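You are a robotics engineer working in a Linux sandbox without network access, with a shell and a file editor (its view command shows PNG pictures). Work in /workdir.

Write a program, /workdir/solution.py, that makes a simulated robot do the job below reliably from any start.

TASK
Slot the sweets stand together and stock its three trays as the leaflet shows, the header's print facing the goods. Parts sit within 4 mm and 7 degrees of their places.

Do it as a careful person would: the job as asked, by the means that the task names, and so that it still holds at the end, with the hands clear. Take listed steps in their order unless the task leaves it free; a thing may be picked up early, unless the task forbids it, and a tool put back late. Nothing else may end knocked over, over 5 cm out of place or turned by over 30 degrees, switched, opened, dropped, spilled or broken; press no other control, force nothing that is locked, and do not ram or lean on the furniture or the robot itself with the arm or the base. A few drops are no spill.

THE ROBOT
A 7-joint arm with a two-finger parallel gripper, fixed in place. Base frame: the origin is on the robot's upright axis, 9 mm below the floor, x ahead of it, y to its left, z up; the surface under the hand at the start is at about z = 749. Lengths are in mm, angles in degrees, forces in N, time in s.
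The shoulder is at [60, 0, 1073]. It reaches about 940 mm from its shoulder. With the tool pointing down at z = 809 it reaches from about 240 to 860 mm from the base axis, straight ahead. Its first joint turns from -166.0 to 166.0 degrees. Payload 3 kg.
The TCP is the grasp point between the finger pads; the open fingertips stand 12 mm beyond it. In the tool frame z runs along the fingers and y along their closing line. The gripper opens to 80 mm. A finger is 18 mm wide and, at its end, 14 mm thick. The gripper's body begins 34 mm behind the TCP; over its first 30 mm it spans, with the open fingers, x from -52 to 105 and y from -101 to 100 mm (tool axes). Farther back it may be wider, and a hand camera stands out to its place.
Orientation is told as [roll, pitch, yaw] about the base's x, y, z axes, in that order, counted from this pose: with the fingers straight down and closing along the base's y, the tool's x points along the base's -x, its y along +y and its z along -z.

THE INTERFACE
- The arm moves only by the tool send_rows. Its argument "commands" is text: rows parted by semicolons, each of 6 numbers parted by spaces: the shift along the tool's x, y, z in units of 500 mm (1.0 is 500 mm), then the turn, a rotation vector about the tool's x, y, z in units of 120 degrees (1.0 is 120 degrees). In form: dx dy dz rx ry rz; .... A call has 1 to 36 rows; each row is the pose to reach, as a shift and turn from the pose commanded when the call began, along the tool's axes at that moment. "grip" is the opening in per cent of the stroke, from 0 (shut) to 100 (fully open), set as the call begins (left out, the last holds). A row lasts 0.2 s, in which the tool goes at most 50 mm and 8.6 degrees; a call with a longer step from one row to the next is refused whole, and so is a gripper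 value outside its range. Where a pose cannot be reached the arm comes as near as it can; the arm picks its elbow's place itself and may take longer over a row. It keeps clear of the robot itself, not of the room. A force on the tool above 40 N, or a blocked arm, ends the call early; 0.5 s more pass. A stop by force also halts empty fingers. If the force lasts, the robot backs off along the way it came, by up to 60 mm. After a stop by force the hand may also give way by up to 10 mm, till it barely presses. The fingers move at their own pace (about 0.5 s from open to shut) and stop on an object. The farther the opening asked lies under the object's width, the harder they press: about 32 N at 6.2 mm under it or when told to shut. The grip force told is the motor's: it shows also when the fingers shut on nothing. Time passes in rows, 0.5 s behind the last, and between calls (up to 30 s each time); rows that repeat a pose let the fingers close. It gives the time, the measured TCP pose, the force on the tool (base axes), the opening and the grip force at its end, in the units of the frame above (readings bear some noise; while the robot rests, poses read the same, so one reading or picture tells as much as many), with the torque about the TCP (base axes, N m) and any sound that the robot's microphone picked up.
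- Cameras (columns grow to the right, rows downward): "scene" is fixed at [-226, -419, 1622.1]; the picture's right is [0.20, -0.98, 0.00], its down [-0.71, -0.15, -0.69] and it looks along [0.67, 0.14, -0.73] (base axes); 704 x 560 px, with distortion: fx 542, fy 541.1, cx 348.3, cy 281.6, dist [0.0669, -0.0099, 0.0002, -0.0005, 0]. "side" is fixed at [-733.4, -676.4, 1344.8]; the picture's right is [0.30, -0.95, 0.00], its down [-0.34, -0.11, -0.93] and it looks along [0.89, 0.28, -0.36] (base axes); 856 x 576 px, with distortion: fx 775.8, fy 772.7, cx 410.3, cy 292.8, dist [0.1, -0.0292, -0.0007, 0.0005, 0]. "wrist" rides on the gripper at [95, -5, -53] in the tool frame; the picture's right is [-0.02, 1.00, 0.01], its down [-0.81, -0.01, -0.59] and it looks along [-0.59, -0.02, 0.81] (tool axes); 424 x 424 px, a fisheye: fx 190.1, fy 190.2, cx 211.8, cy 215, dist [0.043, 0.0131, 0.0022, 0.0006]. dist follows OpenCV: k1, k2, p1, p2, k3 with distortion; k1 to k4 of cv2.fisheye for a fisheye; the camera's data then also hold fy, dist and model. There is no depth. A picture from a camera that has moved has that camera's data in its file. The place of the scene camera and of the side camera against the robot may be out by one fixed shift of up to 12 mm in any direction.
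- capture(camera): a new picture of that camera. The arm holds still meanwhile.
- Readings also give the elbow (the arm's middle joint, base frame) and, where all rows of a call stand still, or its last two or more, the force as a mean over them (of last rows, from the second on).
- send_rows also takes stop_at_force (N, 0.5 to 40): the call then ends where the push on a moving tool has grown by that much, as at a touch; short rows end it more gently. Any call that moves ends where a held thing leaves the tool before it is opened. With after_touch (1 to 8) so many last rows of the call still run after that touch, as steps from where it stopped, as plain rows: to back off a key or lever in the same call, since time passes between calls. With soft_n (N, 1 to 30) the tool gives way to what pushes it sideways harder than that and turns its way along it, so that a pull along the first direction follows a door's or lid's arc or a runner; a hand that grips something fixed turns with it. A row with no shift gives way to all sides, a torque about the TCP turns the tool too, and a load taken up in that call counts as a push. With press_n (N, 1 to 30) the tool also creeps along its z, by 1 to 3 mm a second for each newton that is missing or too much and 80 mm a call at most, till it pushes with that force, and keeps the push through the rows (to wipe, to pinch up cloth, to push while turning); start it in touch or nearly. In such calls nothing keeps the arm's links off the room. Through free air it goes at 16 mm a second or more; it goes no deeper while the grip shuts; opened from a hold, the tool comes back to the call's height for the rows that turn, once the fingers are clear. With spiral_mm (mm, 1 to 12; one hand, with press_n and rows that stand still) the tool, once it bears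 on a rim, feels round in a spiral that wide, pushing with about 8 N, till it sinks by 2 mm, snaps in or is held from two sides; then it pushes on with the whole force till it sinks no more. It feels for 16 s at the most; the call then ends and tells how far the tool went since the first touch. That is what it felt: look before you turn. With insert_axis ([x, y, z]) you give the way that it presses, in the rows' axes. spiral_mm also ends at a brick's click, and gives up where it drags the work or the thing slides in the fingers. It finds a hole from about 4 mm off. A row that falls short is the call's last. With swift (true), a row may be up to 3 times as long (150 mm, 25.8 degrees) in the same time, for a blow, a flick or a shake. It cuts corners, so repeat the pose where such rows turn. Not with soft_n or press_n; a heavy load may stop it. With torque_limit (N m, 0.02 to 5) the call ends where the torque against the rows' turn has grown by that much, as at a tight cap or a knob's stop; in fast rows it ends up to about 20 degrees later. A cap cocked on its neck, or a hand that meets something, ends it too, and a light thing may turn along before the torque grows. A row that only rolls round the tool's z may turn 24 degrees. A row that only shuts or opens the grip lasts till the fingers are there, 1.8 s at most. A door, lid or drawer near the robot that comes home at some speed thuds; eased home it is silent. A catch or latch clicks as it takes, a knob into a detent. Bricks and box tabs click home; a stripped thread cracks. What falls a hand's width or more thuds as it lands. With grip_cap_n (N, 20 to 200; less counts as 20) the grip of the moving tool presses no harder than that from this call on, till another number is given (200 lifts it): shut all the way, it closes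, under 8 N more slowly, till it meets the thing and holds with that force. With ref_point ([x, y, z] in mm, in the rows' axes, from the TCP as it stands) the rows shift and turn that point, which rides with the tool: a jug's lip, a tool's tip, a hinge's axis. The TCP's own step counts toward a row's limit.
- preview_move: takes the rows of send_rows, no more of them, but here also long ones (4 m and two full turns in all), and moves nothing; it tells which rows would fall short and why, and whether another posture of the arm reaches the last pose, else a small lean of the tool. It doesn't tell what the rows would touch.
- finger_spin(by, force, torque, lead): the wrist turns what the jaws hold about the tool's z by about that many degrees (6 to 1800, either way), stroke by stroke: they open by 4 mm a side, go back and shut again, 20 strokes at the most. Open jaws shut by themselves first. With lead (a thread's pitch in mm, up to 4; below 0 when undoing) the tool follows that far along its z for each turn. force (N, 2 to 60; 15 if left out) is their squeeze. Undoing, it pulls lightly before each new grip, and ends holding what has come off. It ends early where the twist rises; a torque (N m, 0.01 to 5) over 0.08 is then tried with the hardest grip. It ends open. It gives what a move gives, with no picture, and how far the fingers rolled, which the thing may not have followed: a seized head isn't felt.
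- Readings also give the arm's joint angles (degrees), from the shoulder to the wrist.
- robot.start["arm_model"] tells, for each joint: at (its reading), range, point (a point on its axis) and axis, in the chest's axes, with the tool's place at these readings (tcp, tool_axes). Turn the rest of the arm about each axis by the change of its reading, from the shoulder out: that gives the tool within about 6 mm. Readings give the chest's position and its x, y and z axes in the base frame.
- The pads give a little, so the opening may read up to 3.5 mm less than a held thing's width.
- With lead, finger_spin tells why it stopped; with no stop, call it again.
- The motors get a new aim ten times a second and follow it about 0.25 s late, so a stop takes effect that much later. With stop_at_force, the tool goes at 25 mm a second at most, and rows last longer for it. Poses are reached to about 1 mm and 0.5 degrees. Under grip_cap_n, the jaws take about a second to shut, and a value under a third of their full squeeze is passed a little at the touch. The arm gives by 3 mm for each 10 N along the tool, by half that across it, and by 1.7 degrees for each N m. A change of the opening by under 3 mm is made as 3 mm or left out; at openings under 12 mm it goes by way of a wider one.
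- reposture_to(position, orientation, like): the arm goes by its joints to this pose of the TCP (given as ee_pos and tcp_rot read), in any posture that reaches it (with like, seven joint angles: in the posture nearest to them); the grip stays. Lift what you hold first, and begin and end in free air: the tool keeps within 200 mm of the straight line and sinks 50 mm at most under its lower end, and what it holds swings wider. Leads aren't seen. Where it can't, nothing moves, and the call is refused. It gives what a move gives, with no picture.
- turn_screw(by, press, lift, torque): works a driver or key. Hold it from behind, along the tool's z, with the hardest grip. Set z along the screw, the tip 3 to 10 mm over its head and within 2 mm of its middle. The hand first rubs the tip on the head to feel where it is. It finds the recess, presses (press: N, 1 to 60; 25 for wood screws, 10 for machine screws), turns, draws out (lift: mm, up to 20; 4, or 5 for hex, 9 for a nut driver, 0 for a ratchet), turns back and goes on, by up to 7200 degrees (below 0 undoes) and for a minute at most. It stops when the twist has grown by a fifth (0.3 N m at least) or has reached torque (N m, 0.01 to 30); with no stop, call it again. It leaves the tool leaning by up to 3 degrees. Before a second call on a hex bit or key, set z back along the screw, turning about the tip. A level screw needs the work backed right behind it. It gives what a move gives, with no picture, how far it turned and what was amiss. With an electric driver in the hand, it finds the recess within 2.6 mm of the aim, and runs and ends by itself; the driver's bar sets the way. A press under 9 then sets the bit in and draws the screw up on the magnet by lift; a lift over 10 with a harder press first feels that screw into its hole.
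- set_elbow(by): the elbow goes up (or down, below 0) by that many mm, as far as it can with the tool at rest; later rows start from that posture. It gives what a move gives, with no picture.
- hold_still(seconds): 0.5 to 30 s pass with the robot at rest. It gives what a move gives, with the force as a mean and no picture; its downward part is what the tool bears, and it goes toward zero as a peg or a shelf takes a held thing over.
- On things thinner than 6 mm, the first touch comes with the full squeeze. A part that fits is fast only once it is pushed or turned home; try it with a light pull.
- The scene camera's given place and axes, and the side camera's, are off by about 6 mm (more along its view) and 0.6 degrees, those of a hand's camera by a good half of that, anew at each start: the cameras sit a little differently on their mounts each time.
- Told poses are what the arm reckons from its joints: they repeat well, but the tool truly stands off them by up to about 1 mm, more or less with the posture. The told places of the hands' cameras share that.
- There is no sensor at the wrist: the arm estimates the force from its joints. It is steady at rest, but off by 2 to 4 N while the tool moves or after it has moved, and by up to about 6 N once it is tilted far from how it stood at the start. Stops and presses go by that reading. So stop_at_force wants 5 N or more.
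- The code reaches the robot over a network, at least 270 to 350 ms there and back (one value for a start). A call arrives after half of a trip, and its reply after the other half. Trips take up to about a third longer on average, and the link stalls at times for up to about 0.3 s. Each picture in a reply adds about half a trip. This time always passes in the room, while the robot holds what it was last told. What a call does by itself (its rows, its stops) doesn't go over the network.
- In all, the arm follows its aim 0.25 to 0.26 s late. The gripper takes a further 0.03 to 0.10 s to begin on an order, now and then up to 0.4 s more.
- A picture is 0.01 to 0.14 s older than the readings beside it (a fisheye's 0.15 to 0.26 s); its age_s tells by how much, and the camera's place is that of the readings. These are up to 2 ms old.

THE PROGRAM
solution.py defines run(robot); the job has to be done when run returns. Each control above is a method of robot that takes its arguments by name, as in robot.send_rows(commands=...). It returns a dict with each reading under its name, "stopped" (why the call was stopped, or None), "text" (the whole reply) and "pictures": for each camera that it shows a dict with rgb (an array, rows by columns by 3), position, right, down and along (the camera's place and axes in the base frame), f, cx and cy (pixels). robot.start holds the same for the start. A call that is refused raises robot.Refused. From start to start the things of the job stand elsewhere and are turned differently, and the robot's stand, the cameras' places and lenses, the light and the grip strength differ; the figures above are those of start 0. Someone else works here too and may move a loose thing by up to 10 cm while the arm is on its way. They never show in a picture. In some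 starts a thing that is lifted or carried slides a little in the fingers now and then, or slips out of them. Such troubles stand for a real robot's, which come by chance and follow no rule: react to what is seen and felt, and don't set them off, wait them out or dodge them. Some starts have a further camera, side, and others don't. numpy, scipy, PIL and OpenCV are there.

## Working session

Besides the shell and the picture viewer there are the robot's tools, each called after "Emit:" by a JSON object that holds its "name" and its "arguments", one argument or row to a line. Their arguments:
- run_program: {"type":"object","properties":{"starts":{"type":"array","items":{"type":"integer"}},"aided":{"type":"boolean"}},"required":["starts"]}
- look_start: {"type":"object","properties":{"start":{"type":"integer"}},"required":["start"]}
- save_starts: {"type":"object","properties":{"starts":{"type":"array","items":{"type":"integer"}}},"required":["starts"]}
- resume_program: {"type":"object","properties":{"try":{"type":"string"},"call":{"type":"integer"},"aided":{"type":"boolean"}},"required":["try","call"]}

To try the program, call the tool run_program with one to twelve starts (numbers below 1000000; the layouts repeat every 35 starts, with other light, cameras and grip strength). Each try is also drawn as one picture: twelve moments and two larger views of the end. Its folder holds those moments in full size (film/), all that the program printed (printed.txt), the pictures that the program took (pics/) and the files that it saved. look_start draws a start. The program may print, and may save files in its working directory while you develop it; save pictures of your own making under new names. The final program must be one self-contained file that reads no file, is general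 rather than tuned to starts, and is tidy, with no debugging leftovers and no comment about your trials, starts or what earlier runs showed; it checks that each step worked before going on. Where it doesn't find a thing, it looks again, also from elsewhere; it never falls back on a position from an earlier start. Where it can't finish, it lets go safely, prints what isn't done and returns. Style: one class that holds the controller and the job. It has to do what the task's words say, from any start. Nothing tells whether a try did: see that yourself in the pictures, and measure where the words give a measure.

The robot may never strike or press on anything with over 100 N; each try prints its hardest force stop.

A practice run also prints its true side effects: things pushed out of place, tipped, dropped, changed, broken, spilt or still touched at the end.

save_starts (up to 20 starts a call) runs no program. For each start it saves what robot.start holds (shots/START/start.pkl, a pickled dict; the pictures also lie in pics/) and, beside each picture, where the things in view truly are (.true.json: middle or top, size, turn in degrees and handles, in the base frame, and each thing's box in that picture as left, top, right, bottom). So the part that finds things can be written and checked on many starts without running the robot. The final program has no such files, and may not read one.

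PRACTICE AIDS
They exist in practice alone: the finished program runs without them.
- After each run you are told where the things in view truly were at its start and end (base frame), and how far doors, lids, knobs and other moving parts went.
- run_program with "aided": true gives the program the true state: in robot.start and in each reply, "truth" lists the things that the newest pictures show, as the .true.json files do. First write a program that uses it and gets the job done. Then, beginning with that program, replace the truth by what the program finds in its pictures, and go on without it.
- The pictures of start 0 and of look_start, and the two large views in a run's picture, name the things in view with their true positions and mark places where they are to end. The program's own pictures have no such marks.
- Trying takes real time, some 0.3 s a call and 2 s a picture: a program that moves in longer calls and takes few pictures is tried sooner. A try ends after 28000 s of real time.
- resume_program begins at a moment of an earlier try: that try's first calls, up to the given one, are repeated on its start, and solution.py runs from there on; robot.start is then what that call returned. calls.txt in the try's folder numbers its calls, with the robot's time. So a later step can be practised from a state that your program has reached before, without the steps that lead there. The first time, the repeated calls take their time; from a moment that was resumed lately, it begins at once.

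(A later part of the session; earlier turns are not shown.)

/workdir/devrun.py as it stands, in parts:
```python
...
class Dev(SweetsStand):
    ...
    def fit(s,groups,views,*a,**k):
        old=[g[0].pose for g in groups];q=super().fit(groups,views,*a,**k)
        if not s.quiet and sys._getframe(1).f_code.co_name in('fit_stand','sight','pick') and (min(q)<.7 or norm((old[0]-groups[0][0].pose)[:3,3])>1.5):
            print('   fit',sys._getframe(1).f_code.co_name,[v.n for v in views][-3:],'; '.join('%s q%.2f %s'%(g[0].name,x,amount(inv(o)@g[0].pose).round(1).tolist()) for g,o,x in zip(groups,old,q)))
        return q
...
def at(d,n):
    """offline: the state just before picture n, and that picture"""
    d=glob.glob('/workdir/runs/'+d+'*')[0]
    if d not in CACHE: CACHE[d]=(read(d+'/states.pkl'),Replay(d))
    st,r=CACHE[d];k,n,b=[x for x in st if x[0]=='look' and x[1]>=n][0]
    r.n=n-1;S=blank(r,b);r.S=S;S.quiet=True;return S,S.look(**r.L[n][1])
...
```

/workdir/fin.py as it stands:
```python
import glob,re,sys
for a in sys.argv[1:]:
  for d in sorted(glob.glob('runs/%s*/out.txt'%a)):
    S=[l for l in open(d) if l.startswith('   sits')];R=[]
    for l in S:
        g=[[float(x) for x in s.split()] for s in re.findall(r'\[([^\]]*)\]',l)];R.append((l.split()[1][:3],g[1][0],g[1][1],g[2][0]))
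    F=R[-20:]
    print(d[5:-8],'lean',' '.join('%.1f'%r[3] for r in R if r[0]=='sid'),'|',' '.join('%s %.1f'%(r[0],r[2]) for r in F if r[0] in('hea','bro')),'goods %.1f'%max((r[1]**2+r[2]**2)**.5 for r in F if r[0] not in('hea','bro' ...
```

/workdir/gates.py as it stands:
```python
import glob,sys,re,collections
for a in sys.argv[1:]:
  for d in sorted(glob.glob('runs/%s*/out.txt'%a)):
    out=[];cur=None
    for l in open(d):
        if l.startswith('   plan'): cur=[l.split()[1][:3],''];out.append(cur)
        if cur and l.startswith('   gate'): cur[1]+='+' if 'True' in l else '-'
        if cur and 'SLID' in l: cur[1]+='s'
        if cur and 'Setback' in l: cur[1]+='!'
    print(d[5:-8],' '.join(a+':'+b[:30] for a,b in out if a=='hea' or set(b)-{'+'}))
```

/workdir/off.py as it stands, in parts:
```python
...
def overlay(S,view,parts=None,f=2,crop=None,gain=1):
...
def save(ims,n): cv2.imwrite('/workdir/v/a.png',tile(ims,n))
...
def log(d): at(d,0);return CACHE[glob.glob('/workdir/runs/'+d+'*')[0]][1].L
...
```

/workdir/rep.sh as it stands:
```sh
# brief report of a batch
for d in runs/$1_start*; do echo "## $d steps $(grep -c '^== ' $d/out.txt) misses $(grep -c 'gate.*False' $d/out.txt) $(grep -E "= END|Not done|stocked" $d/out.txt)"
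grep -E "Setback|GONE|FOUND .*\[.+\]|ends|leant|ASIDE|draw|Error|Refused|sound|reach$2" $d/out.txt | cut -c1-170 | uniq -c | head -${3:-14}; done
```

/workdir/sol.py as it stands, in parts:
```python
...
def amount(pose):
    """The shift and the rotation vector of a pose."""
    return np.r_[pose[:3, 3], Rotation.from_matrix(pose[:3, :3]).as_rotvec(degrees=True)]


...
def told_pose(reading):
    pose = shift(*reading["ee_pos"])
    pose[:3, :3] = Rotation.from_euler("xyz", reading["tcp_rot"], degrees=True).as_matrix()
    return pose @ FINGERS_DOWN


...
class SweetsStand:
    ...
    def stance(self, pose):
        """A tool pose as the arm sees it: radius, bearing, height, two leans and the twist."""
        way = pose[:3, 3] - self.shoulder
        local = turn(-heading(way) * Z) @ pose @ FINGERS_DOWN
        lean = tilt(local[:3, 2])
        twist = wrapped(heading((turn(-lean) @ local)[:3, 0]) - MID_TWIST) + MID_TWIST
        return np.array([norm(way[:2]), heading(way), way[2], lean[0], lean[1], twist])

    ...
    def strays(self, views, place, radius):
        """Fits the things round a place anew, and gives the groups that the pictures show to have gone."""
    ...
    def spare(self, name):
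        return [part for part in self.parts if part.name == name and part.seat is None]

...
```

Emit:
{"name": "run_program", "arguments": {
  "starts": [26,27,28,29,30,31,32,33,34],
  "aided": true
}}

```text
start 26: the program ran to its end; ended at 1154 s after 516 calls; force stops 0; side effects: none; picture: runs/026_start26/film.png
truly, at the start (base frame, mm): side board middle [421.0, 707.0, 833.0], turned 31.0 degrees; side board middle [450.0, 724.0, 833.0], turned 31.0 degrees; white stand tray middle [197.0, 672.0, 753.0], turned -49.0 degrees; mint gum pack middle [818.0, 309.0, 771.0], turned 38.0 degrees; mint gum pack middle [548.0, 43.0, 771.0], turned -101.0 degrees; lemon drop pack middle [590.0, -46.0, 771.0], turned -72.0 degrees; cherry drop pack middle [685.0, 480.0, 771.0], turned -8.0 degrees; cherry drop pack middle [598.0, 126.0, 771.0], turned 74.0 degrees; black stand tray middle [282.0, 735.0, 753.0], turned -65.0 degrees; hazelnut tube middle [721.0, 30.0, 779.0], turned 161.0 degrees; peanut tube middle [238.0, 401.0, 779.0], turned 117.0 degrees; raisin tube middle [514.0, 202.0, 779.0], turned -96.0 degrees; peanut tube middle [418.0, 209.0, 779.0], turned 118.0 degrees; hazelnut tube middle [567.0, 287.0, 779.0], turned -163.0 degrees; brown stand tray middle [132.0, 567.0, 753.0], turned -56.0 degrees; rose delight pack middle [700.0, 265.0, 778.0], turned -5.0 degrees
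truly, at the end (base frame, mm): side board middle [536.0, 339.0, 832.0], turned -46.0 degrees; side board middle [378.0, 506.0, 832.0], turned -47.0 degrees; white stand tray middle [412.0, 380.0, 781.0], turned -47.0 degrees; mint gum pack middle [383.0, 411.0, 804.0], turned 134.0 degrees; mint gum pack middle [354.0, 442.0, 804.0], turned -46.0 degrees; lemon drop pack middle [412.0, 380.0, 804.0], turned 135.0 degrees; cherry drop pack middle [471.0, 318.0, 804.0], turned 134.0 degrees; cherry drop pack middle [442.0, 349.0, 804.0], turned 133.0 degrees; black stand tray middle [447.0, 413.0, 809.0], turned -47.0 degrees; hazelnut tube middle [388.0, 474.0, 840.0], turned -146.0 degrees; peanut tube middle [417.0, 445.0, 840.0], turned 52.0 degrees; raisin tube middle [446.0, 414.0, 840.0], turned -113.0 degrees; peanut tube middle [476.0, 383.0, 840.0], turned -68.0 degrees; hazelnut tube middle [505.0, 351.0, 840.0], turned 170.0 degrees; brown stand tray middle [482.0, 447.0, 838.0], turned -47.0 degrees; rose delight pack middle [537.0, 389.0, 868.0], turned -46.0 degrees

start 27: the program ran to its end; ended at 1363 s after 608 calls; force stops 0; side effects: none; picture: runs/026_start27/film.png
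truly, at the start (base frame, mm): side board middle [260.0, 762.0, 835.0], turned 64.0 degrees; side board middle [274.0, 791.0, 835.0], turned 64.0 degrees; white stand tray middle [166.0, 462.0, 757.0], turned 144.0 degrees; mint gum pack middle [651.0, 270.0, 775.0], turned -65.0 degrees; mint gum pack middle [660.0, 421.0, 775.0], turned -158.0 degrees; lemon drop pack middle [795.0, 207.0, 775.0], turned 176.0 degrees; cherry drop pack middle [614.0, 374.0, 775.0], turned -109.0 degrees; cherry drop pack middle [333.0, 336.0, 775.0], turned -175.0 degrees; black stand tray middle [65.0, 655.0, 757.0], turned 153.0 degrees; hazelnut tube middle [814.0, 352.0, 782.0], turned -133.0 degrees; peanut tube middle [576.0, 550.0, 782.0], turned -45.0 degrees; raisin tube middle [500.0, 343.0, 782.0], turned -57.0 degrees; peanut tube middle [424.0, 257.0, 782.0], turned 110.0 degrees; hazelnut tube middle [523.0, 210.0, 782.0], turned 21.0 degrees; brown stand tray middle [79.0, 768.0, 757.0], turned -30.0 degrees; rose delight pack middle [583.0, 270.0, 782.0], turned 115.0 degrees
truly, at the end (base frame, mm): side board middle [497.0, 509.0, 834.0], turned -18.0 degrees; side board middle [282.0, 580.0, 834.0], turned -18.0 degrees; white stand tray middle [371.0, 487.0, 784.0], turned -18.0 degrees; mint gum pack middle [292.0, 513.0, 807.0], turned -18.0 degrees; mint gum pack middle [331.0, 499.0, 807.0], turned 161.0 degrees; lemon drop pack middle [371.0, 486.0, 807.0], turned 162.0 degrees; cherry drop pack middle [449.0, 461.0, 807.0], turned 162.0 degrees; cherry drop pack middle [410.0, 474.0, 807.0], turned 162.0 degrees; black stand tray middle [385.0, 532.0, 812.0], turned -18.0 degrees; hazelnut tube middle [464.0, 505.0, 842.0], turned -41.0 degrees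; peanut tube middle [424.0, 518.0, 842.0], turned -153.0 degrees; raisin tube middle [385.0, 532.0, 842.0], turned -66.0 degrees; peanut tube middle [346.0, 544.0, 842.0], turned 31.0 degrees; hazelnut tube middle [305.0, 557.0, 842.0], turned 63.0 degrees; brown stand tray middle [400.0, 578.0, 840.0], turned 162.0 degrees; rose delight pack middle [327.0, 602.0, 870.0], turned 162.0 degrees

start 28: the program ran to its end; ended at 1207 s after 529 calls; force stops 0; side effects: none; picture: runs/026_start28/film.png
truly, at the start (base frame, mm): side board middle [265.0, 742.0, 833.0], turned 79.0 degrees; side board middle [271.0, 775.0, 833.0], turned 79.0 degrees; white stand tray middle [49.0, 559.0, 752.0], turned 125.0 degrees; mint gum pack middle [655.0, 401.0, 770.0], turned -161.0 degrees; mint gum pack middle [827.0, 216.0, 770.0], turned 7.0 degrees; lemon drop pack middle [521.0, 182.0, 770.0], turned -141.0 degrees; cherry drop pack middle [451.0, 171.0, 770.0], turned 22.0 degrees; cherry drop pack middle [619.0, 483.0, 770.0], turned 161.0 degrees; black stand tray middle [195.0, 655.0, 752.0], turned -46.0 degrees; hazelnut tube middle [523.0, 75.0, 778.0], turned -11.0 degrees; peanut tube middle [530.0, 597.0, 778.0], turned 77.0 degrees; raisin tube middle [549.0, 148.0, 778.0], turned 165.0 degrees; peanut tube middle [595.0, 321.0, 778.0], turned 47.0 degrees; hazelnut tube middle [316.0, 275.0, 778.0], turned -39.0 degrees; brown stand tray middle [96.0, 642.0, 752.0], turned 131.0 degrees; rose delight pack middle [517.0, 263.0, 778.0], turned 39.0 degrees
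truly, at the end (base frame, mm): side board middle [321.0, 537.0, 832.0], turned 134.0 degrees; side board middle [485.0, 368.0, 832.0], turned 134.0 degrees; white stand tray middle [449.0, 497.0, 780.0], turned 134.0 degrees; mint gum pack middle [510.0, 436.0, 804.0], turned 134.0 degrees; mint gum pack middle [479.0, 466.0, 804.0], turned 134.0 degrees; lemon drop pack middle [449.0, 497.0, 804.0], turned -46.0 degrees; cherry drop pack middle [418.0, 530.0, 804.0], turned 134.0 degrees; cherry drop pack middle [389.0, 560.0, 804.0], turned 134.0 degrees; black stand tray middle [413.0, 462.0, 809.0], turned -46.0 degrees; hazelnut tube middle [473.0, 400.0, 841.0], turned -177.0 degrees; peanut tube middle [383.0, 493.0, 841.0], turned -148.0 degrees; raisin tube middle [413.0, 462.0, 841.0], turned -120.0 degrees; peanut tube middle [443.0, 430.0, 841.0], turned 111.0 degrees; hazelnut tube middle [353.0, 524.0, 841.0], turned 5.0 degrees; brown stand tray middle [376.0, 427.0, 838.0], turned 134.0 degrees; rose delight pack middle [320.0, 485.0, 869.0], turned 134.0 degrees

start 29: the program ran to its end; ended at 1151 s after 512 calls; force stops 0; side effects: none; picture: runs/026_start29/film.png
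truly, at the start (base frame, mm): side board middle [609.0, 591.0, 840.0], turned 11.0 degrees; side board middle [643.0, 598.0, 840.0], turned 11.0 degrees; white stand tray middle [436.0, 485.0, 757.0], turned -77.0 degrees; mint gum pack middle [824.0, -234.0, 776.0], turned -118.0 degrees; mint gum pack middle [609.0, -57.0, 776.0], turned 101.0 degrees; lemon drop pack middle [546.0, -226.0, 776.0], turned -103.0 degrees; cherry drop pack middle [740.0, -21.0, 776.0], turned -84.0 degrees; cherry drop pack middle [568.0, -107.0, 776.0], turned 32.0 degrees; black stand tray middle [353.0, 391.0, 757.0], turned 108.0 degrees; hazelnut tube middle [428.0, 175.0, 784.0], turned -107.0 degrees; peanut tube middle [686.0, -243.0, 784.0], turned 74.0 degrees; raisin tube middle [625.0, -122.0, 784.0], turned 155.0 degrees; peanut tube middle [485.0, -46.0, 784.0], turned -41.0 degrees; hazelnut tube middle [422.0, 93.0, 784.0], turned 121.0 degrees; brown stand tray middle [532.0, 518.0, 757.0], turned -92.0 degrees; rose delight pack middle [692.0, -107.0, 783.0], turned -148.0 degrees
truly, at the end (base frame, mm): side board middle [589.0, 129.0, 839.0], turned -115.0 degrees; side board middle [689.0, 349.0, 839.0], turned -115.0 degrees; white stand tray middle [580.0, 267.0, 786.0], turned -115.0 degrees; mint gum pack middle [617.0, 347.0, 810.0], turned -114.0 degrees; mint gum pack middle [598.0, 308.0, 810.0], turned -114.0 degrees; lemon drop pack middle [579.0, 267.0, 810.0], turned 65.0 degrees; cherry drop pack middle [542.0, 187.0, 810.0], turned 65.0 degrees; cherry drop pack middle [561.0, 227.0, 810.0], turned 66.0 degrees; black stand tray middle [627.0, 245.0, 816.0], turned 65.0 degrees; hazelnut tube middle [663.0, 326.0, 848.0], turned -142.0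 degrees; peanut tube middle [645.0, 285.0, 848.0], turned 110.0 degrees; raisin tube middle [626.0, 245.0, 848.0], turned -179.0 degrees; peanut tube middle [608.0, 205.0, 848.0], turned -97.0 degrees; hazelnut tube middle [589.0, 164.0, 848.0], turned -44.0 degrees; brown stand tray middle [673.0, 224.0, 845.0], turned -115.0 degrees; rose delight pack middle [708.0, 298.0, 877.0], turned 66.0 degrees

start 30: the program ran to its end; ended at 1152 s after 516 calls; force stops 0; side effects: none; picture: runs/026_start30/film.png
truly, at the start (base frame, mm): side board middle [367.0, 715.0, 841.0], turned 44.0 degrees; side board middle [392.0, 738.0, 841.0], turned 44.0 degrees; white stand tray middle [78.0, 546.0, 759.0], turned 133.0 degrees; mint gum pack middle [361.0, 187.0, 778.0], turned 158.0 degrees; mint gum pack middle [654.0, 88.0, 778.0], turned -77.0 degrees; lemon drop pack middle [547.0, 200.0, 778.0], turned -151.0 degrees; cherry drop pack middle [272.0, 245.0, 778.0], turned -10.0 degrees; cherry drop pack middle [379.0, 65.0, 778.0], turned -30.0 degrees; black stand tray middle [212.0, 663.0, 759.0], turned -55.0 degrees; hazelnut tube middle [568.0, 458.0, 786.0], turned 24.0 degrees; peanut tube middle [625.0, 223.0, 786.0], turned 53.0 degrees; raisin tube middle [707.0, 249.0, 786.0], turned 128.0 degrees; peanut tube middle [766.0, 108.0, 786.0], turned -122.0 degrees; hazelnut tube middle [448.0, 83.0, 786.0], turned -145.0 degrees; brown stand tray middle [175.0, 564.0, 759.0], turned 138.0 degrees; rose delight pack middle [752.0, 225.0, 785.0], turned 56.0 degrees
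truly, at the end (base frame, mm): side board middle [406.0, 293.0, 840.0], turned -92.0 degrees; side board middle [416.0, 529.0, 840.0], turned -92.0 degrees; white stand tray middle [347.0, 414.0, 788.0], turned 88.0 degrees; mint gum pack middle [348.0, 458.0, 812.0], turned -92.0 degrees; mint gum pack middle [350.0, 501.0, 812.0], turned -92.0 degrees; lemon drop pack middle [347.0, 414.0, 812.0], turned -92.0 degrees; cherry drop pack middle [343.0, 328.0, 812.0], turned 88.0 degrees; cherry drop pack middle [345.0, 370.0, 812.0], turned 87.0 degrees; black stand tray middle [398.0, 412.0, 817.0], turned -92.0 degrees; hazelnut tube middle [395.0, 325.0, 849.0], turned -118.0 degrees; peanut tube middle [396.0, 368.0, 849.0], turned -109.0 degrees; raisin tube middle [399.0, 412.0, 849.0], turned 164.0 degrees; peanut tube middle [400.0, 455.0, 849.0], turned -94.0 degrees; hazelnut tube middle [402.0, 499.0, 849.0], turned 163.0 degrees; brown stand tray middle [449.0, 410.0, 846.0], turned 88.0 degrees; rose delight pack middle [445.0, 329.0, 877.0], turned 87.0 degrees

start 31: the program ran to its end; ended at 1310 s after 577 calls; force stops 0; side effects: none; picture: runs/026_start31/film.png
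truly, at the start (base frame, mm): side board middle [788.0, 433.0, 837.0], turned -1.0 degrees; side board middle [823.0, 432.0, 837.0], turned -1.0 degrees; white stand tray middle [672.0, 542.0, 753.0], turned -78.0 degrees; mint gum pack middle [646.0, -148.0, 773.0], turned 133.0 degrees; mint gum pack middle [662.0, -63.0, 773.0], turned -36.0 degrees; lemon drop pack middle [489.0, 30.0, 773.0], turned -154.0 degrees; cherry drop pack middle [852.0, -52.0, 773.0], turned 101.0 degrees; cherry drop pack middle [416.0, 279.0, 773.0], turned -37.0 degrees; black stand tray middle [505.0, 535.0, 753.0], turned -80.0 degrees; hazelnut tube middle [724.0, -164.0, 781.0], turned 68.0 degrees; peanut tube middle [700.0, -290.0, 781.0], turned -154.0 degrees; raisin tube middle [560.0, -62.0, 781.0], turned -106.0 degrees; peanut tube middle [441.0, 100.0, 781.0], turned 147.0 degrees; hazelnut tube middle [465.0, -142.0, 781.0], turned -101.0 degrees; brown stand tray middle [432.0, 467.0, 753.0], turned -80.0 degrees; rose delight pack middle [851.0, 68.0, 780.0], turned -5.0 degrees
truly, at the end (base frame, mm): side board middle [642.0, 35.0, 836.0], turned -91.0 degrees; side board middle [645.0, 279.0, 836.0], turned -91.0 degrees; white stand tray middle [578.0, 157.0, 783.0], turned -91.0 degrees; mint gum pack middle [579.0, 248.0, 807.0], turned 90.0 degrees; mint gum pack middle [579.0, 203.0, 807.0], turned 89.0 degrees; lemon drop pack middle [578.0, 157.0, 807.0], turned -91.0 degrees; cherry drop pack middle [578.0, 112.0, 807.0], turned 89.0 degrees; cherry drop pack middle [577.0, 67.0, 807.0], turned 89.0 degrees; black stand tray middle [630.0, 157.0, 813.0], turned -91.0 degrees; hazelnut tube middle [631.0, 247.0, 845.0], turned 98.0 degrees;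 peanut tube middle [631.0, 201.0, 845.0], turned -94.0 degrees; raisin tube middle [630.0, 158.0, 845.0], turned -58.0 degrees; peanut tube middle [629.0, 112.0, 845.0], turned 166.0 degrees; hazelnut tube middle [629.0, 67.0, 845.0], turned -171.0 degrees; brown stand tray middle [682.0, 156.0, 843.0], turned -91.0 degrees; rose delight pack middle [681.0, 73.0, 875.0], turned 89.0 degrees

start 32: the program ran to its end; ended at 1155 s after 496 calls; force stops 0; side effects: none; picture: runs/026_start32/film.png
truly, at the start (base frame, mm): side board middle [207.0, 813.0, 826.0], turned -159.0 degrees; side board middle [240.0, 825.0, 826.0], turned -159.0 degrees; white stand tray middle [71.0, 726.0, 743.0], turned -48.0 degrees; mint gum pack middle [560.0, 191.0, 762.0], turned -84.0 degrees; mint gum pack middle [636.0, 305.0, 762.0], turned 159.0 degrees; lemon drop pack middle [630.0, 401.0, 762.0], turned 180.0 degrees; cherry drop pack middle [618.0, 19.0, 762.0], turned 175.0 degrees; cherry drop pack middle [509.0, 23.0, 762.0], turned 103.0 degrees; black stand tray middle [15.0, 665.0, 743.0], turned 137.0 degrees; hazelnut tube middle [669.0, 184.0, 770.0], turned 32.0 degrees; peanut tube middle [723.0, 214.0, 770.0], turned 134.0 degrees; raisin tube middle [202.0, 317.0, 770.0], turned 45.0 degrees; peanut tube middle [389.0, 206.0, 770.0], turned 67.0 degrees; hazelnut tube middle [509.0, 363.0, 770.0], turned -108.0 degrees; brown stand tray middle [14.0, 504.0, 743.0], turned 131.0 degrees; rose delight pack middle [511.0, 498.0, 769.0], turned 78.0 degrees
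truly, at the end (base frame, mm): side board middle [345.0, 363.0, 825.0], turned -60.0 degrees; side board middle [224.0, 573.0, 825.0], turned -60.0 degrees; white stand tray middle [228.0, 436.0, 772.0], turned -60.0 degrees; mint gum pack middle [184.0, 512.0, 796.0], turned -60.0 degrees; mint gum pack middle [205.0, 475.0, 796.0], turned -60.0 degrees; lemon drop pack middle [229.0, 436.0, 796.0], turned -59.0 degrees; cherry drop pack middle [251.0, 396.0, 796.0], turned -60.0 degrees; cherry drop pack middle [274.0, 358.0, 796.0], turned -60.0 degrees; black stand tray middle [273.0, 461.0, 802.0], turned 120.0 degrees; hazelnut tube middle [227.0, 538.0, 834.0], turned 61.0 degrees; peanut tube middle [250.0, 499.0, 834.0], turned 174.0 degrees; raisin tube middle [272.0, 461.0, 834.0], turned -35.0 degrees; peanut tube middle [295.0, 422.0, 834.0], turned 107.0 degrees; hazelnut tube middle [317.0, 383.0, 834.0], turned -148.0 degrees; brown stand tray middle [317.0, 487.0, 832.0], turned 120.0 degrees; rose delight pack middle [359.0, 415.0, 863.0], turned -60.0 degrees

start 33: the program ran to its end; ended at 1140 s after 517 calls; force stops 0; side effects: none; picture: runs/026_start33/film.png
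truly, at the start (base frame, mm): side board middle [721.0, 367.0, 836.0], turned 169.0 degrees; side board middle [755.0, 360.0, 836.0], turned 169.0 degrees; white stand tray middle [564.0, 462.0, 753.0], turned 75.0 degrees; mint gum pack middle [390.0, -369.0, 772.0], turned 125.0 degrees; mint gum pack middle [689.0, 62.0, 772.0], turned -55.0 degrees; lemon drop pack middle [312.0, -285.0, 772.0], turned -45.0 degrees; cherry drop pack middle [285.0, -194.0, 772.0], turned 74.0 degrees; cherry drop pack middle [296.0, -423.0, 772.0], turned -7.0 degrees; black stand tray middle [346.0, 371.0, 753.0], turned -101.0 degrees; hazelnut tube middle [434.0, -222.0, 780.0], turned -125.0 degrees; peanut tube middle [500.0, -190.0, 780.0], turned -30.0 degrees; raisin tube middle [381.0, -122.0, 780.0], turned 30.0 degrees; peanut tube middle [409.0, -279.0, 780.0], turned -32.0 degrees; hazelnut tube middle [350.0, -237.0, 780.0], turned 86.0 degrees; brown stand tray middle [472.0, 403.0, 753.0], turned 81.0 degrees; rose delight pack middle [610.0, -197.0, 779.0], turned 113.0 degrees
truly, at the end (base frame, mm): side board middle [497.0, -38.0, 835.0], turned -81.0 degrees; side board middle [460.0, 197.0, 835.0], turned -81.0 degrees; white stand tray middle [415.0, 70.0, 782.0], turned 99.0 degrees; mint gum pack middle [401.0, 156.0, 806.0], turned 99.0 degrees; mint gum pack middle [408.0, 113.0, 806.0], turned 99.0 degrees; lemon drop pack middle [415.0, 69.0, 806.0], turned 99.0 degrees; cherry drop pack middle [429.0, -16.0, 806.0], turned 99.0 degrees; cherry drop pack middle [422.0, 26.0, 806.0], turned -81.0 degrees; black stand tray middle [464.0, 78.0, 812.0], turned -81.0 degrees; hazelnut tube middle [477.0, -10.0, 843.0], turned -127.0 degrees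; peanut tube middle [457.0, 122.0, 843.0], turned -42.0 degrees; raisin tube middle [463.0, 78.0, 843.0], turned -60.0 degrees; peanut tube middle [470.0, 35.0, 843.0], turned 179.0 degrees; hazelnut tube middle [450.0, 165.0, 843.0], turned 145.0 degrees; brown stand tray middle [515.0, 86.0, 841.0], turned 99.0 degrees; rose delight pack middle [502.0, 166.0, 872.0], turned 99.0 degrees

start 34: the program ran to its end; ended at 1406 s after 607 calls; force stops 0; side effects: none; picture: runs/026_start34/film.png
truly, at the start (base frame, mm): side board middle [244.0, 766.0, 824.0], turned 60.0 degrees; side board middle [260.0, 794.0, 824.0], turned 60.0 degrees; white stand tray middle [41.0, 493.0, 745.0], turned 131.0 degrees; mint gum pack middle [466.0, 160.0, 763.0], turned 109.0 degrees; mint gum pack middle [502.0, 296.0, 763.0], turned -41.0 degrees; lemon drop pack middle [477.0, 367.0, 763.0], turned -30.0 degrees; cherry drop pack middle [664.0, 360.0, 763.0], turned 144.0 degrees; cherry drop pack middle [473.0, 608.0, 763.0], turned -37.0 degrees; black stand tray middle [107.0, 731.0, 745.0], turned 140.0 degrees; hazelnut tube middle [310.0, 225.0, 771.0], turned -104.0 degrees; peanut tube middle [615.0, 391.0, 771.0], turned 96.0 degrees; raisin tube middle [549.0, 205.0, 771.0], turned 121.0 degrees; peanut tube middle [693.0, 267.0, 771.0], turned 37.0 degrees; hazelnut tube middle [516.0, 486.0, 771.0], turned 146.0 degrees; brown stand tray middle [72.0, 626.0, 745.0], turned 135.0 degrees; rose delight pack middle [558.0, 352.0, 770.0], turned -134.0 degrees
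truly, at the end (base frame, mm): side board middle [395.0, 391.0, 823.0], turned -52.0 degrees; side board middle [256.0, 568.0, 823.0], turned -52.0 degrees; white stand tray middle [278.0, 442.0, 773.0], turned 128.0 degrees; mint gum pack middle [252.0, 475.0, 796.0], turned 128.0 degrees; mint gum pack middle [227.0, 508.0, 796.0], turned -52.0 degrees; lemon drop pack middle [279.0, 443.0, 796.0], turned 128.0 degrees; cherry drop pack middle [303.0, 409.0, 796.0], turned -51.0 degrees; cherry drop pack middle [329.0, 376.0, 796.0], turned -52.0 degrees; black stand tray middle [316.0, 471.0, 801.0], turned 128.0 degrees; hazelnut tube middle [264.0, 537.0, 831.0], turned -97.0 degrees; peanut tube middle [290.0, 504.0, 831.0], turned -27.0 degrees; raisin tube middle [315.0, 472.0, 831.0], turned 100.0 degrees; peanut tube middle [342.0, 439.0, 831.0], turned 14.0 degrees; hazelnut tube middle [368.0, 406.0, 831.0], turned 14.0 degrees; brown stand tray middle [354.0, 501.0, 829.0], turned 128.0 degrees; rose delight pack middle [306.0, 562.0, 858.0], turned 128.0 degrees
```

```bash
cd /workdir; sh rep.sh 026; python3 fin.py 026
```

```text
## runs/026_start26 steps 22 misses 4 The stand is built and stocked.
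== END @516 t=1154 cpu=126
      1 ASIDE rose pack True
      1 ASIDE cherry pack True
## runs/026_start27 steps 27 misses 1 The stand is built and stocked.
== END @608 t=1363 cpu=148
      1    draw [-33. -19.   0.   0.   0. -22.] 51
      1 ASIDE pistachio pack True
      1 Setback: the white tray slipped out
      1 FOUND True [('white tray', [166.3, 464.1, 746.6, 0.0, 0.0, 53.1])]
      1    leant 1.9
      1 Setback: the cherry pack slipped out
      1 FOUND True [('cherry pack', [609.7, 348.4, 765.6, -90.0, -0.0, 166.8])]
      1 ASIDE cherry pack False
      1 ASIDE rose pack True
      2 ASIDE cherry pack True
## runs/026_start28 steps 23 misses 2 The stand is built and stocked.
== END @529 t=1207 cpu=126
      1    draw [-10. -37.   0.   0.   0. -22.] 45
      1    leant -2.6
      1 ASIDE pistachio pack True
## runs/026_start29 steps 23 misses 0 The stand is built and stocked.
== END @512 t=1151 cpu=118
      1    draw [  1. -38.   0.   0.   0.  -0.] 52
      1    draw [-28.   8.   0.   0.   0.  -1.] 17
## runs/026_start30 steps 23 misses 4 The stand is built and stocked.
== END @516 t=1152 cpu=135
      1    draw [-16. -35.   0.   0.   0.   0.] 41
      1 Setback: things have moved round the header
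      1    ends [10.6 10.5]
## runs/026_start31 steps 23 misses 7 The stand is built and stocked.
== END @577 t=1310 cpu=133
      1    draw [-33. -19.   0.   0.   0. -22.] 63
      1   !48 [-1.2, 1.8, -1.6] ['out of reach, approached as far as the arm can: row 5 (row 5: the arm is stretched; short by 2.0 mm and 4.0 degrees)']
      1   !49 [-1.2, 2.3, -1.2] ['out of reach, approached as far as the arm can: row 1 (row 1: the arm is stretched; short by 3.0 mm and 4.0 degrees)']
      1 ASIDE rose pack True
      1 ASIDE cherry pack True
      1 GONE [('rack', [789.0, 413.0])] 80
      1 Setback: things have moved round the side board
      1 GONE [('rack', [789.0, 413.0])] 90
      1    ends [-0.3 12.3]
      1 Setback: the side board has caught on the rim
## runs/026_start32 steps 23 misses 1 The stand is built and stocked.
== END @496 t=1155 cpu=123
      1 ASIDE pistachio pack True
## runs/026_start33 steps 23 misses 0 Not done: pistachio pack
== END @517 t=1140 cpu=117
      1 Setback: the brown tray slipped out
      1 FOUND True [('brown tray', [502.6, 389.3, 743.1, 0.0, 0.0, 172.8])]
      1    leant -3.7
      1   !494 [0.3, 0.6, -0.8] ['out of reach, approached as far as the arm can: row 11 (row 11: joint 5, 6 at its end (1 is at the shoulder); short by 15.0 mm and 6.0 degrees)'
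      1 Setback: the arm is stuck
      1   !495 [-0.2, 0.4, 1.1] ['out of reach, approached as far as the arm can: row 2 (row 2: joint 5, 6 at its end (1 is at the shoulder); short by 4.0 mm and 0.0 degrees)']
      1   !496 [0.7, 0.6, -0.8] ['out of reach, approached as far as the arm can: row 3 (row 3: joint 5, 6 at its end (1 is at the shoulder); short by 1.0 mm and 6.0 degrees)']
      1   !497 [0.2, 1.3, 0.0] ['out of reach, approached as far as the arm can: row 1 (row 1: joint 5, 6 at its end (1 is at the shoulder); short by 10.0 mm and 0.0 degrees)']
      1 Setback: the arm is stuck
      1   !498 [0.1, 0.8, 0.4] ['out of reach, approached as far as the arm can: row 2 (row 2: joint 5, 6 at its end (1 is at the shoulder); short by 4.0 mm and 0.0 degrees)']
      1   !499 [-0.4, -0.5, -0.6] ['out of reach, approached as far as the arm can: row 2 (row 2: joint 5, 6 at its end (1 is at the shoulder); short by 12.0 mm and 5.0 degrees)'
      1 Setback: the arm is stuck
      1   !500 [-0.6, -0.2, -1.8] ['out of reach, approached as far as the arm can: row 2 (row 2: joint 5, 6 at its end (1 is at the shoulder); short by 6.0 mm and 1.0 degrees)']
      1   !501 [-0.6, -0.1, -1.7] ['out of reach, approached as far as the arm can: row 1 (row 1: joint 5, 6 at its end (1 is at the shoulder); short by 9.0 mm and 0.0 degrees)']
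## runs/026_start34 steps 23 misses 27 The stand is built and stocked.
== END @607 t=1406 cpu=155
      1    draw [ -9. -37.   0.   0.   0.   0.] 46
      1 Setback: things have moved round the header
026_start26 lean -0.2 -0.1 -0.2 | hea 1.1 goods 1.8
026_start27 lean 0.0 -1.5 0.2 | hea 0.5 goods 2.0
026_start28 lean 1.3 0.2 1.3 | hea -0.3 goods 1.5
026_start29 lean -0.3 -1.1 -0.3 | hea -0.7 goods 1.5
026_start30 lean 0.2 -1.0 0.3 | hea 1.3 goods 2.2
026_start31 lean -0.1 -0.1 -0.0 | hea 1.1 goods 1.1
026_start32 lean 0.2 -0.2 0.3 | hea 0.4 goods 1.5
026_start33 lean 0.4 -0.1 0.6 | bro -1.9 hea 0.3 bro 0.2 goods 2.0
026_start34 lean -0.1 0.1 -0.1 | hea 1.2 goods 1.5
```

```bash
cd /workdir && grep -B12 -m1 '!494' runs/026_start33/out.txt | cut -c1-170; python3 -c "
from off import *
d='026_start33';S,v=at(d,480)
for n,(m,k,o) in list(enumerate(log(d)))[474:498]:
    if m!='capture': print(n,m[:5],o['joint angles'],S.stance(told_pose(o)).round(),o['width'])"; tail -4 runs/026_start33/out.txt | cut -c1-200
```

```text
   gate [0 0] [0. 0.] True [-0.1  0.8 -4.2] -1.0
   off [-0.3  0.5 12.2  0.1 -0.  -0.3] [0.3, 1.0, -0.8]
   sits pistachio pack [1.07 0.59 0.97 0.64] [-0.7  0.8  0. ] [-0.  -0.1]
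== pistachio pack @471 t=1052 cpu=114
   plan rose pack cost 23.6 open 17/10 rise 0.0 [0.0, 0.0, 68.5, 0.0, 35.0, 0.0] [549.0, -10.0, -261.0, -13.0, 33.0, 22.0]
   width 49.0 48.8 18.1
   gate [0 0] [0. 0.] True [ 0.4  0.7 -4.3] -0.6
   off [ 0.2  1.9 -0.3  0.2 -0.4  0.1] [-0.4, 0.1, 6.7]
   sits rose pack [0.97 0.74 0.55 0.55] [-0.   1.4  0. ] [-0. -0.]
== pistachio pack @492 t=1099 cpu=116
   plan pistachio pack cost 8.7 open 17/10 rise 0.0 [0.0, 0.0, 60.2, 0.0, 25.0, 0.0] [250.0, 7.0, -270.0, 2.0, 25.0, -4.0]
UNWIND [90.3, 3.1, -105.3, 155.7, -62.6, -18.4, -137.0]
  !494 [0.3, 0.6, -0.8] ['out of reach, approached as far as the arm can: row 11 (row 11: joint 5, 6 at its end (1 is at the shoulder); short by 15.0 mm and 6.0 degrees)'
474 send_ [4.9, 25.8, -13.5, 92.8, -5.9, 95.1, -18.8] [549. -10. -74. -13.  33.  21.] 66.9
476 send_ [4.7, 37.0, -13.7, 97.5, -2.6, 79.9, -18.3] [ 549.  -10. -216.  -12.   33.   21.] 66.9
478 send_ [4.4, 41.8, -13.2, 96.7, -2.0, 76.0, -17.1] [ 549.  -10. -262.  -13.   33.   20.] 66.9
479 send_ [4.4, 41.8, -13.2, 96.7, -2.1, 75.9, -17.1] [ 550.  -10. -262.  -13.   33.   20.] 49.0
480 send_ [4.6, 39.2, -13.4, 97.0, -2.5, 78.2, -17.2] [ 550.  -10. -237.  -13.   33.   20.] 49.0
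481 send_ [5.5, -10.8, -8.7, 134.7, -5.1, 48.7, -116.3] [500.  -4. -15.  -2.  -7. 120.] 49.0
482 send_ [20.1, -24.7, -23.0, 158.8, -11.7, 9.8, -182.0] [468.   1. -15.   5. -35. 188.] 49.0
483 send_ [62.9, -5.7, -68.2, 162.1, -15.4, -14.4, -179.8] [ 468.    1. -132.    5.  -35.  188.] 49.0
485 send_ [66.1, -5.6, -71.9, 161.9, -16.2, -14.5, -179.3] [ 468.    1. -133.    5.  -35.  188.] 49.0
486 send_ [98.9, -6.1, -103.0, 161.9, -8.8, -17.5, -185.7] [ 468.    1. -149.    5.  -35.  188.] 49.0
488 send_ [110.5, -8.3, -112.5, 162.3, -0.5, -20.4, -193.0] [ 468.    1. -158.    5.  -35.  188.] 49.0
489 send_ [122.3, -10.3, -123.8, 161.8, 1.5, -22.4, -195.1] [ 468.    1. -169.    5.  -35.  188.] 49.0
490 send_ [122.5, -10.2, -123.9, 161.9, 1.7, -22.5, -195.2] [ 468.    1. -169.    5.  -35.  188.] 58.9
491 send_ [90.3, 3.1, -105.3, 155.7, -62.8, -18.3, -136.7] [ 467.    1. -126.    5.  -35.  189.] 58.9
493 send_ [90.3, 3.1, -105.3, 155.7, -62.6, -18.4, -137.0] [ 467.    1. -126.    5.  -35.  189.] 66.9
494 send_ [53.6, 3.0, -59.2, 120.5, -163.4, -32.7, -1.3] [476.   1. -40.   4. -27. 164.] 66.9
495 send_ [53.9, 2.7, -59.3, 120.2, -164.2, -33.0, -0.6] [476.   1. -38.   4. -27. 164.] 66.9
496 send_ [54.2, 2.4, -59.5, 120.5, -164.4, -32.5, 2.6] [477.   1. -38.   4. -27. 161.] 66.9
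497 send_ [54.3, 2.2, -59.5, 120.4, -164.7, -32.6, 2.9] [476.   0. -37.   4. -27. 161.] 66.9
UNWIND [156.1, 8.0, -161.7, 121.3, -162.6, -32.9, 3.1]
  !514 [0.6, 0.1, -0.3] ['out of reach, approached as far as the arm can: row 2 (row 2: joint 3, 5, 6 at its end (1 is at the shoulder); short by 8.0 mm and 5.0 degrees)']
Not done: pistachio pack
== END @517 t=1140 cpu=117
```

```bash
cd /workdir && python3 gates.py 026 | cut -c1-220 | tail -20; grep -B6 -A4 "ends" runs/026_start30/out.txt | cut -c1-150; grep -B8 -A14 "ends" runs/026_start31/out.txt | cut -c1-150; grep -h -B2 "moved round the header" runs/026*/out.txt | cut -c1-150
```

```text
026_start26 che:s sid:s+ hea:++s+s++ min:s+ min:s+ che:s+ pea:s+ pea:s+ ros:s----+
026_start27 whi:! bla:s++ hea:s++s++ hea: min:s+ min:s+ lem:s-+ che:! che:s che:s+ pea:s+ haz:s+ ros:s+
026_start28 sid:-+ bla:s++ hea:s++++ hea: lem:s-+ pea:s+ pea:s+ ros:s+
026_start29 whi:++s+s++ hea: hea:+++++
026_start30 sid:s+ hea:! hea:++s++ lem:s--+ che:s+ rai:s+ ros:--+
026_start31 sid:! sid:--+s!+ hea:++s+s+s+s+s+s+ lem:s+ ros:-----+
026_start32 sid:s+ hea:++s+s+s++ haz:s+ haz:s+ ros:-+
026_start33 bro:! hea:s++s+s+s+ hea: min:s+ lem:s+ ros:s+ pis:!!!!!!!!!!
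026_start34 sid:s-s--s---s-+ hea:! hea:s+s+---------s----------s-++ haz:s+
   fit pick [373] raisin tube q0.70 [-0.0, -0.0, 0.0, 0.0, 0.0, 0.0]
   width 32.9 33.1 20.0
   SLID 382 [0.2, -0.2, 1.5, 0.0, 1.5, -0.0]
   gate [0 0] [0. 0.] True [-0.1 -0.  -3.8] 1.2
  !385 [0.6, -0.7, 1.2] ['stopped in row 7: F']
   off [ 0.1  1.1 11.1  0.1 -0.2  0. ] [0.6, -0.7, 1.2]
   ends [10.6 10.5]
   sits raisin tube [1.01 0.7  0.7  0.68] [-0.   0.8  0. ] [-0.   0.1]
== peanut tube @389 t=868 cpu=113
   plan peanut tube cost 11.9 open 18/10 rise 0.0 [0.0, 0.0, 58.8, 0.0, -8.0, -160.0] [607.0, 22.0, -266.0, 0.0, 8.0, 178.0]
   fit pick [394] peanut tube q0.64 [-0.0, -0.0, 0.0, 0.0, 0.0, 0.0]
== side board @118 t=303 cpu=57
   plan side board cost 29.6 open 6/10 rise 0.0 [31.9, 0.0, 93.8, 0.0, -39.0, 0.0] [870.0, 31.0, -232.0, 25.0, -30.0, 41.0]
   width 5.8 6.0 33.1
   gate [0 0] [0. 0.] False [-0.   0.3 -2.9] 10.4
   gate [0 0] [0. 0.] False [ 0.   0.1 -3.1] 8.5
   gate [0 0] [-0.7  0.7] True [-1.2  0.2 -4. ] 6.2
   off [-0.5  0.5  3.5 -0.  -0.2  0.3] [-1.0, 3.3, 15.6]
   SLID 142 [0.1, 0.1, 0.1, -0.0, 3.9, -0.1]
   ends [-0.3 12.3]
Setback: the side board has caught on the rim
FOUND True []
   gate [0 0] [0. 0.] True [-0.2  0.3 -7.1] -0.1
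   off [-0.   0.3 -0.2  0.2  0.2 -0.2] [-1.9, 2.7, -1.8]
   press 7.9 [ 588.   28. -274.   -0.    0.  -29.] [ 0.7  0.5 -0.1] [-4.5, -2.9, 11.6]
   sits side board [1.   0.57 0.83 0.61] [-0.2  0.2  0. ] [-0.1 -0. ]
   sits side board [0.97 0.54 0.89 0.63] [-0.1 -0.1 -0. ] [-0. -0.]
== white tray @173 t=418 cpu=63
   plan white tray cost 13.9 open 18/10 rise 0.0 [0.0, -49.9, 16.0, 0.0, -10.0, 90.0] [794.0, 38.0, -315.0, 9.0, -4.0, 63.0]
   width 48.0 47.9 33.1
   gate [122   0] [0. 0.] True [ 0.1 -0.7 -7. ] -2.0
   gate [-122    0] [0. 0.] True [-0.4 -0.  -5.2] -1.9
   off [-0.1 -0.4 -0.2 -0.3 -0.1  0.2] [-0.7, 0.1, 2.1]
   sits white tray [1.09 0.99 0.99 0.99] [ 0.  -0.1  0. ] [0. 0.]
   plan header cost 6.6 open 18/10 rise 0.0 [0.0, 58.1, 88.1, 0.0, 0.0, 90.0] [786.0, 61.0, -232.0, -0.0, 0.0, -107.0]
   fit pick [193] header q0.49 [0.1, -0.6, -0.0, 0.0, 0.2, -1.1]
Setback: things have moved round the header
--
   plan header cost 14.7 open 18/10 rise 0.0 [0.0, 83.3, 84.2, 0.0, 10.0, 90.0] [798.0, 70.0, -248.0, 10.0, -2.0, -100.0]
   fit pick [215] header q0.41 [0.0, -1.0, -0.0, 0.0, -0.0, -0.7]
Setback: things have moved round the header
```

```bash
cd /workdir && awk '/== header/{f=1} /== mint/{f=0} f' runs/026_start34/out.txt | grep -v sits | cut -c1-130; awk '/== header/{f=1} /== mint/{f=0} f' runs/026_start31/out.txt | grep -v sits | cut -c1-130;  awk '/== side/{f=1} /== white/{f=0} f' runs/026_start34/out.txt | grep -v sits | cut -c1-130; 
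```

```text
== header @211 t=474 cpu=89
   plan header cost 14.7 open 18/10 rise 0.0 [0.0, 83.3, 84.2, 0.0, 10.0, 90.0] [798.0, 70.0, -248.0, 10.0, -2.0, -100.0]
   fit pick [215] header q0.41 [0.0, -1.0, -0.0, 0.0, -0.0, -0.7]
Setback: things have moved round the header
FOUND True []
== header @226 t=510 cpu=91
   plan header cost 11.7 open 18/10 rise 0.0 [0.0, 83.3, 84.2, 0.0, 0.0, 90.0] [796.0, 69.0, -248.0, -0.0, -0.0, -99.0]
   width 3.7 3.7 40.1
   SLID 237 [-0.1, 0.3, 2.2, -0.4, -3.4, 0.2]
   gate [122   0] [0. 0.] True [-0.9  0.9 -4.2] 0.7
   SLID 242 [0.2, -0.1, -0.8, -0.2, -0.2, 0.0]
   gate [-122    0] [0. 0.] True [-0.5  1.1 -4.3] 3.8
  !246 [-2.6, -1.2, 2.8] ['stopped in row 6: F']
   gate [122  25] [0. 0.] False [0.5 1.5 0.9] stop
   gate [122  25] [0. 0.] False [0.6 1.1 0.4] 16.9
   gate [122  25] [-0.7  0.7] False [-0.4  1.7  0.4] 16.3
   gate [122  25] [ 0.1 -1.4] False [0.7 1.5 0.3] 15.4
   gate [122  25] [1.1 1.4] False [1.5 1.8 0.3] 10.9
   gate [122  25] [-2.  -0.3] False [-1.1  1.8  0.1] 9.6
  !270 [-1.3, 0.6, 0.5] ['stopped in row 3: F']
   gate [122  25] [ 1.9 -1.2] False [ 1.1  1.1 -0.1] stop
   gate [122  25] [-0.6  2.4] False [ 0.5  2.4 -0.2] 14.9
   gate [122  25] [-1.2 -2.3] False [-0.3 -0.3 -0.4] 10.2
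   SLID 280 [0.3, -0.2, -2.5, -0.1, -2.1, 0.0]
  !282 [-0.9, -1.5, 1.2] ['stopped in row 3: F']
   gate [122  25] [2.7 1. ] False [1.9 1.7 3. ] stop
  !285 [-0.5, 0.8, 2.1] ['stopped in row 25: F']
   gate [122  25] [-2.8  1.1] False [-1.   2.1  3. ] stop
  !289 [-1.5, -1.9, 0.6] ['stopped in row 3: F']
   gate [122  25] [ 1.3 -2.9] False [ 1.4 -0.7  3.5] stop
  !293 [-1.4, -1.6, 1.7] ['stopped in row 3: F']
   gate [122  25] [1.  3.2] False [1.2 4.8 3. ] stop
  !297 [0.0, -0.1, 1.5] ['stopped in row 3: F']
   gate [122  25] [-3.  -1.7] False [-1.4  1.2  2.3] stop
  !301 [-1.1, 0.1, 0.3] ['stopped in row 4: F']
   gate [122  25] [ 3.5 -0.8] False [3.3 0.5 1.6] stop
  !305 [-0.6, -1.6, 0.9] ['stopped in row 3: F']
   gate [122  25] [-2.2  3.1] False [-1.7  2.8  1.7] stop
  !309 [-1.5, -0.6, 1.2] ['stopped in row 3: F']
   gate [122  25] [-0.5 -3.8] False [ 0.2 -0.4  1. ] stop
   gate [122  25] [3.1 2.6] False [3.4 2.1 0.9] 13.5
  !317 [-0.2, 0.3, 0.5] ['stopped in row 3: F']
   gate [122  25] [-4.1  0.2] False [-3.1  2.   1.3] stop
   SLID 319 [-0.2, 0.0, 1.3, -0.1, -0.7, -0.2]
   gate [122  25] [ 3. -3.] False [ 2.8  0.2 -0.5] 10.6
   gate [122  25] [-0.2  4.4] True [-0.2  4.  -4.3] 2.8
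   gate [-122   25] [0. 0.] True [-0.2  0.9 -5.5] 3.6
   off [-0.1  1.7 -1.1  0.2 -0.3 -0.1] [-2.7, -1.5, 5.4]
   print 0.42 0.0
== header @254 t=583 cpu=77
   plan header cost 20.8 open 18/10 rise 0.0 [0.0, -59.9, 90.8, 0.0, -20.0, 90.0] [828.0, 25.0, -235.0, 14.0, -14.0, 47.0]
   width 3.8 4.0 33.5
   gate [122   0] [0. 0.] True [ 0.2  0.5 -4.2] 0.1
   gate [-122    0] [0. 0.] True [-0.1  0.2 -5.5] 1.7
   SLID 271 [0.1, 0.0, 0.3, -0.0, -1.8, 0.1]
   gate [122  25] [0. 0.] True [ 0.1  0.3 -4.8] 3.1
   SLID 274 [-0.0, 0.0, -0.1, 0.0, -2.2, 0.0]
   gate [122  25] [0. 0.] True [-0.1 -0.  -5.6] 2.1
   SLID 277 [-0.1, -0.0, 0.0, -0.0, -1.9, 0.1]
   gate [122  25] [-0.7  0.7] True [-0.3  0.4 -4.7] -0.1
   SLID 280 [-0.1, 0.0, -0.4, 0.2, -1.1, 0.0]
   gate [122  25] [ 0.1 -1.4] True [-0.2 -1.  -4.1] 2.2
   SLID 283 [0.1, -0.0, 0.5, 0.1, -0.6, -0.0]
   gate [122  25] [1.1 1.4] True [ 1.4  0.3 -5.6] 1.5
   SLID 286 [-0.1, -0.0, 0.1, -0.1, -0.7, 0.0]
   gate [-122   25] [0. 0.] True [ 0.1 -0.4 -4.9] 0.2
   off [ 0.1 -2.6 -1.  -0.5  0.2 -0.1] [-2.7, -0.1, 5.3]
   print 0.42 0.0
== side board @51 t=145 cpu=61
   plan side board cost 14.0 open 6/10 rise 0.0 [71.2, 0.0, 159.1, 0.0, 0.0, 0.0] [772.0, 82.0, -173.0, 0.0, -0.0, 69.0]
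   width 5.4 5.6 39.9
   gate [0 0] [0. 0.] True [ 0.6  0.  -6.5] 1.3
   off [ 0.8 -0.1 -0.4  0.1 -0.1  0.1] [0.4, 0.5, 7.6]
   press 2.0 [ 429.   50. -284.   -0.    0.   -9.] [ 0.3  0.5 -0.6] [-5.0, -4.2, 14.8]
== side board @79 t=207 cpu=65
   plan side board cost 15.5 open 6/10 rise 0.0 [18.5, 0.0, 77.7, 0.0, -20.0, 0.0] [787.0, 77.0, -255.0, 19.0, -6.0, 73.0]
   width 4.9 5.6 39.7
   SLID 90 [-0.5, -0.1, -1.5, -0.0, -3.0, 0.1]
   gate [0 0] [0. 0.] False [-0.7  0.8 -2. ] 12.7
   SLID 96 [0.2, 0.1, 0.6, -0.0, -2.5, 0.1]
  !97 [-0.2, -0.7, 0.3] ['stopped in row 9: F']
   gate [0 0] [0. 0.] False [1.1 1.9 1. ] stop
  !100 [-1.0, 0.8, 0.9] ['stopped in row 8: F']
   gate [0 0] [-0.7  0.7] False [ 0.5  2.  -1.8] stop
   SLID 102 [-0.1, -0.2, -0.3, 0.0, -2.6, 0.0]
   gate [0 0] [ 0.1 -1.4] False [ 2.   0.8 -1.5] 12.1
  !106 [-0.6, -0.1, 0.0] ['stopped in row 9: F']
   gate [0 0] [1.1 1.4] False [2.  2.8 0.8] stop
   gate [0 0] [-2.  -0.3] False [ 0.6  0.8 -1.8] 9.5
   SLID 111 [0.0, -0.1, 0.2, 0.0, -1.3, 0.0]
   gate [0 0] [ 1.9 -1.2] False [ 2.6  1.1 -0.9] 12.4
   gate [0 0] [-0.6  2.4] True [ 0.8  2.  -6.8] 2.7
   off [ 0.7  1.8  0.8 -0.3 -0.6 -0.3] [-2.7, -2.2, 7.4]
   press 8.0 [ 527.   75. -284.   -0.    0.  -36.] [-0.4  0.8 -0.4] [-2.6, -0.1, 11.0]
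```

```bash
cd /workdir && cat > t1.py <<'E'
from off import *
ims=[]
for d,n in [('026_start30',193),('026_start34',215)]:
    S,v=at(d,n);h=S.spare('header')[0]
    print(S.strays([v],h.pose[:3,3],160));p=h.pose
    for sp in [(0.5,2,0,0,3,.5),(1,2,0,0,3,1)]:
      for R in (NEAR,WIDE):
        h.pose=p;q=S.fit([[h]],[v],sp,R);print(sp,R,q,amount(inv(p)@h.pose).round(1))
    h.pose=p;S.fit([[h]],[v],(0.5,2,0,0,3,.5),NEAR)
    ims.append(overlay(S,v,crop=(120,0,320,400)))
save(ims,2)
E
python3 t1.py
```

```text
[]
(0.5, 2, 0, 0, 3, 0.5) (5, 3, 2, 2) [0.49414637] [ 0.1 -0.6 -0.   0.   0.2 -1.1]
(0.5, 2, 0, 0, 3, 0.5) (10, 8, 6, 4, 3, 2, 2) [0.53329391] [-1.2 -0.4 -0.1  0.   2.7 -1.8]
(1, 2, 0, 0, 3, 1) (5, 3, 2, 2) [0.48720358] [-0.  -0.7  0.   0.   0.2 -1.1]
(1, 2, 0, 0, 3, 1) (10, 8, 6, 4, 3, 2, 2) [0.6245818] [ 0.4 -0.4 -0.2 -0.   1.6 -2.2]
[]
(0.5, 2, 0, 0, 3, 0.5) (5, 3, 2, 2) [0.41077092] [ 0.  -1.  -0.   0.  -0.  -0.7]
(0.5, 2, 0, 0, 3, 0.5) (10, 8, 6, 4, 3, 2, 2) [0.98627184] [ 0.  -1.  -0.  -0.   1.5  0.6]
(1, 2, 0, 0, 3, 1) (5, 3, 2, 2) [0.42719863] [-0.  -1.  -0.   0.   0.  -0.8]
(1, 2, 0, 0, 3, 1) (10, 8, 6, 4, 3, 2, 2) [0.98971959] [ 3.  -1.  -0.  -0.  -0.3  0.6]
```

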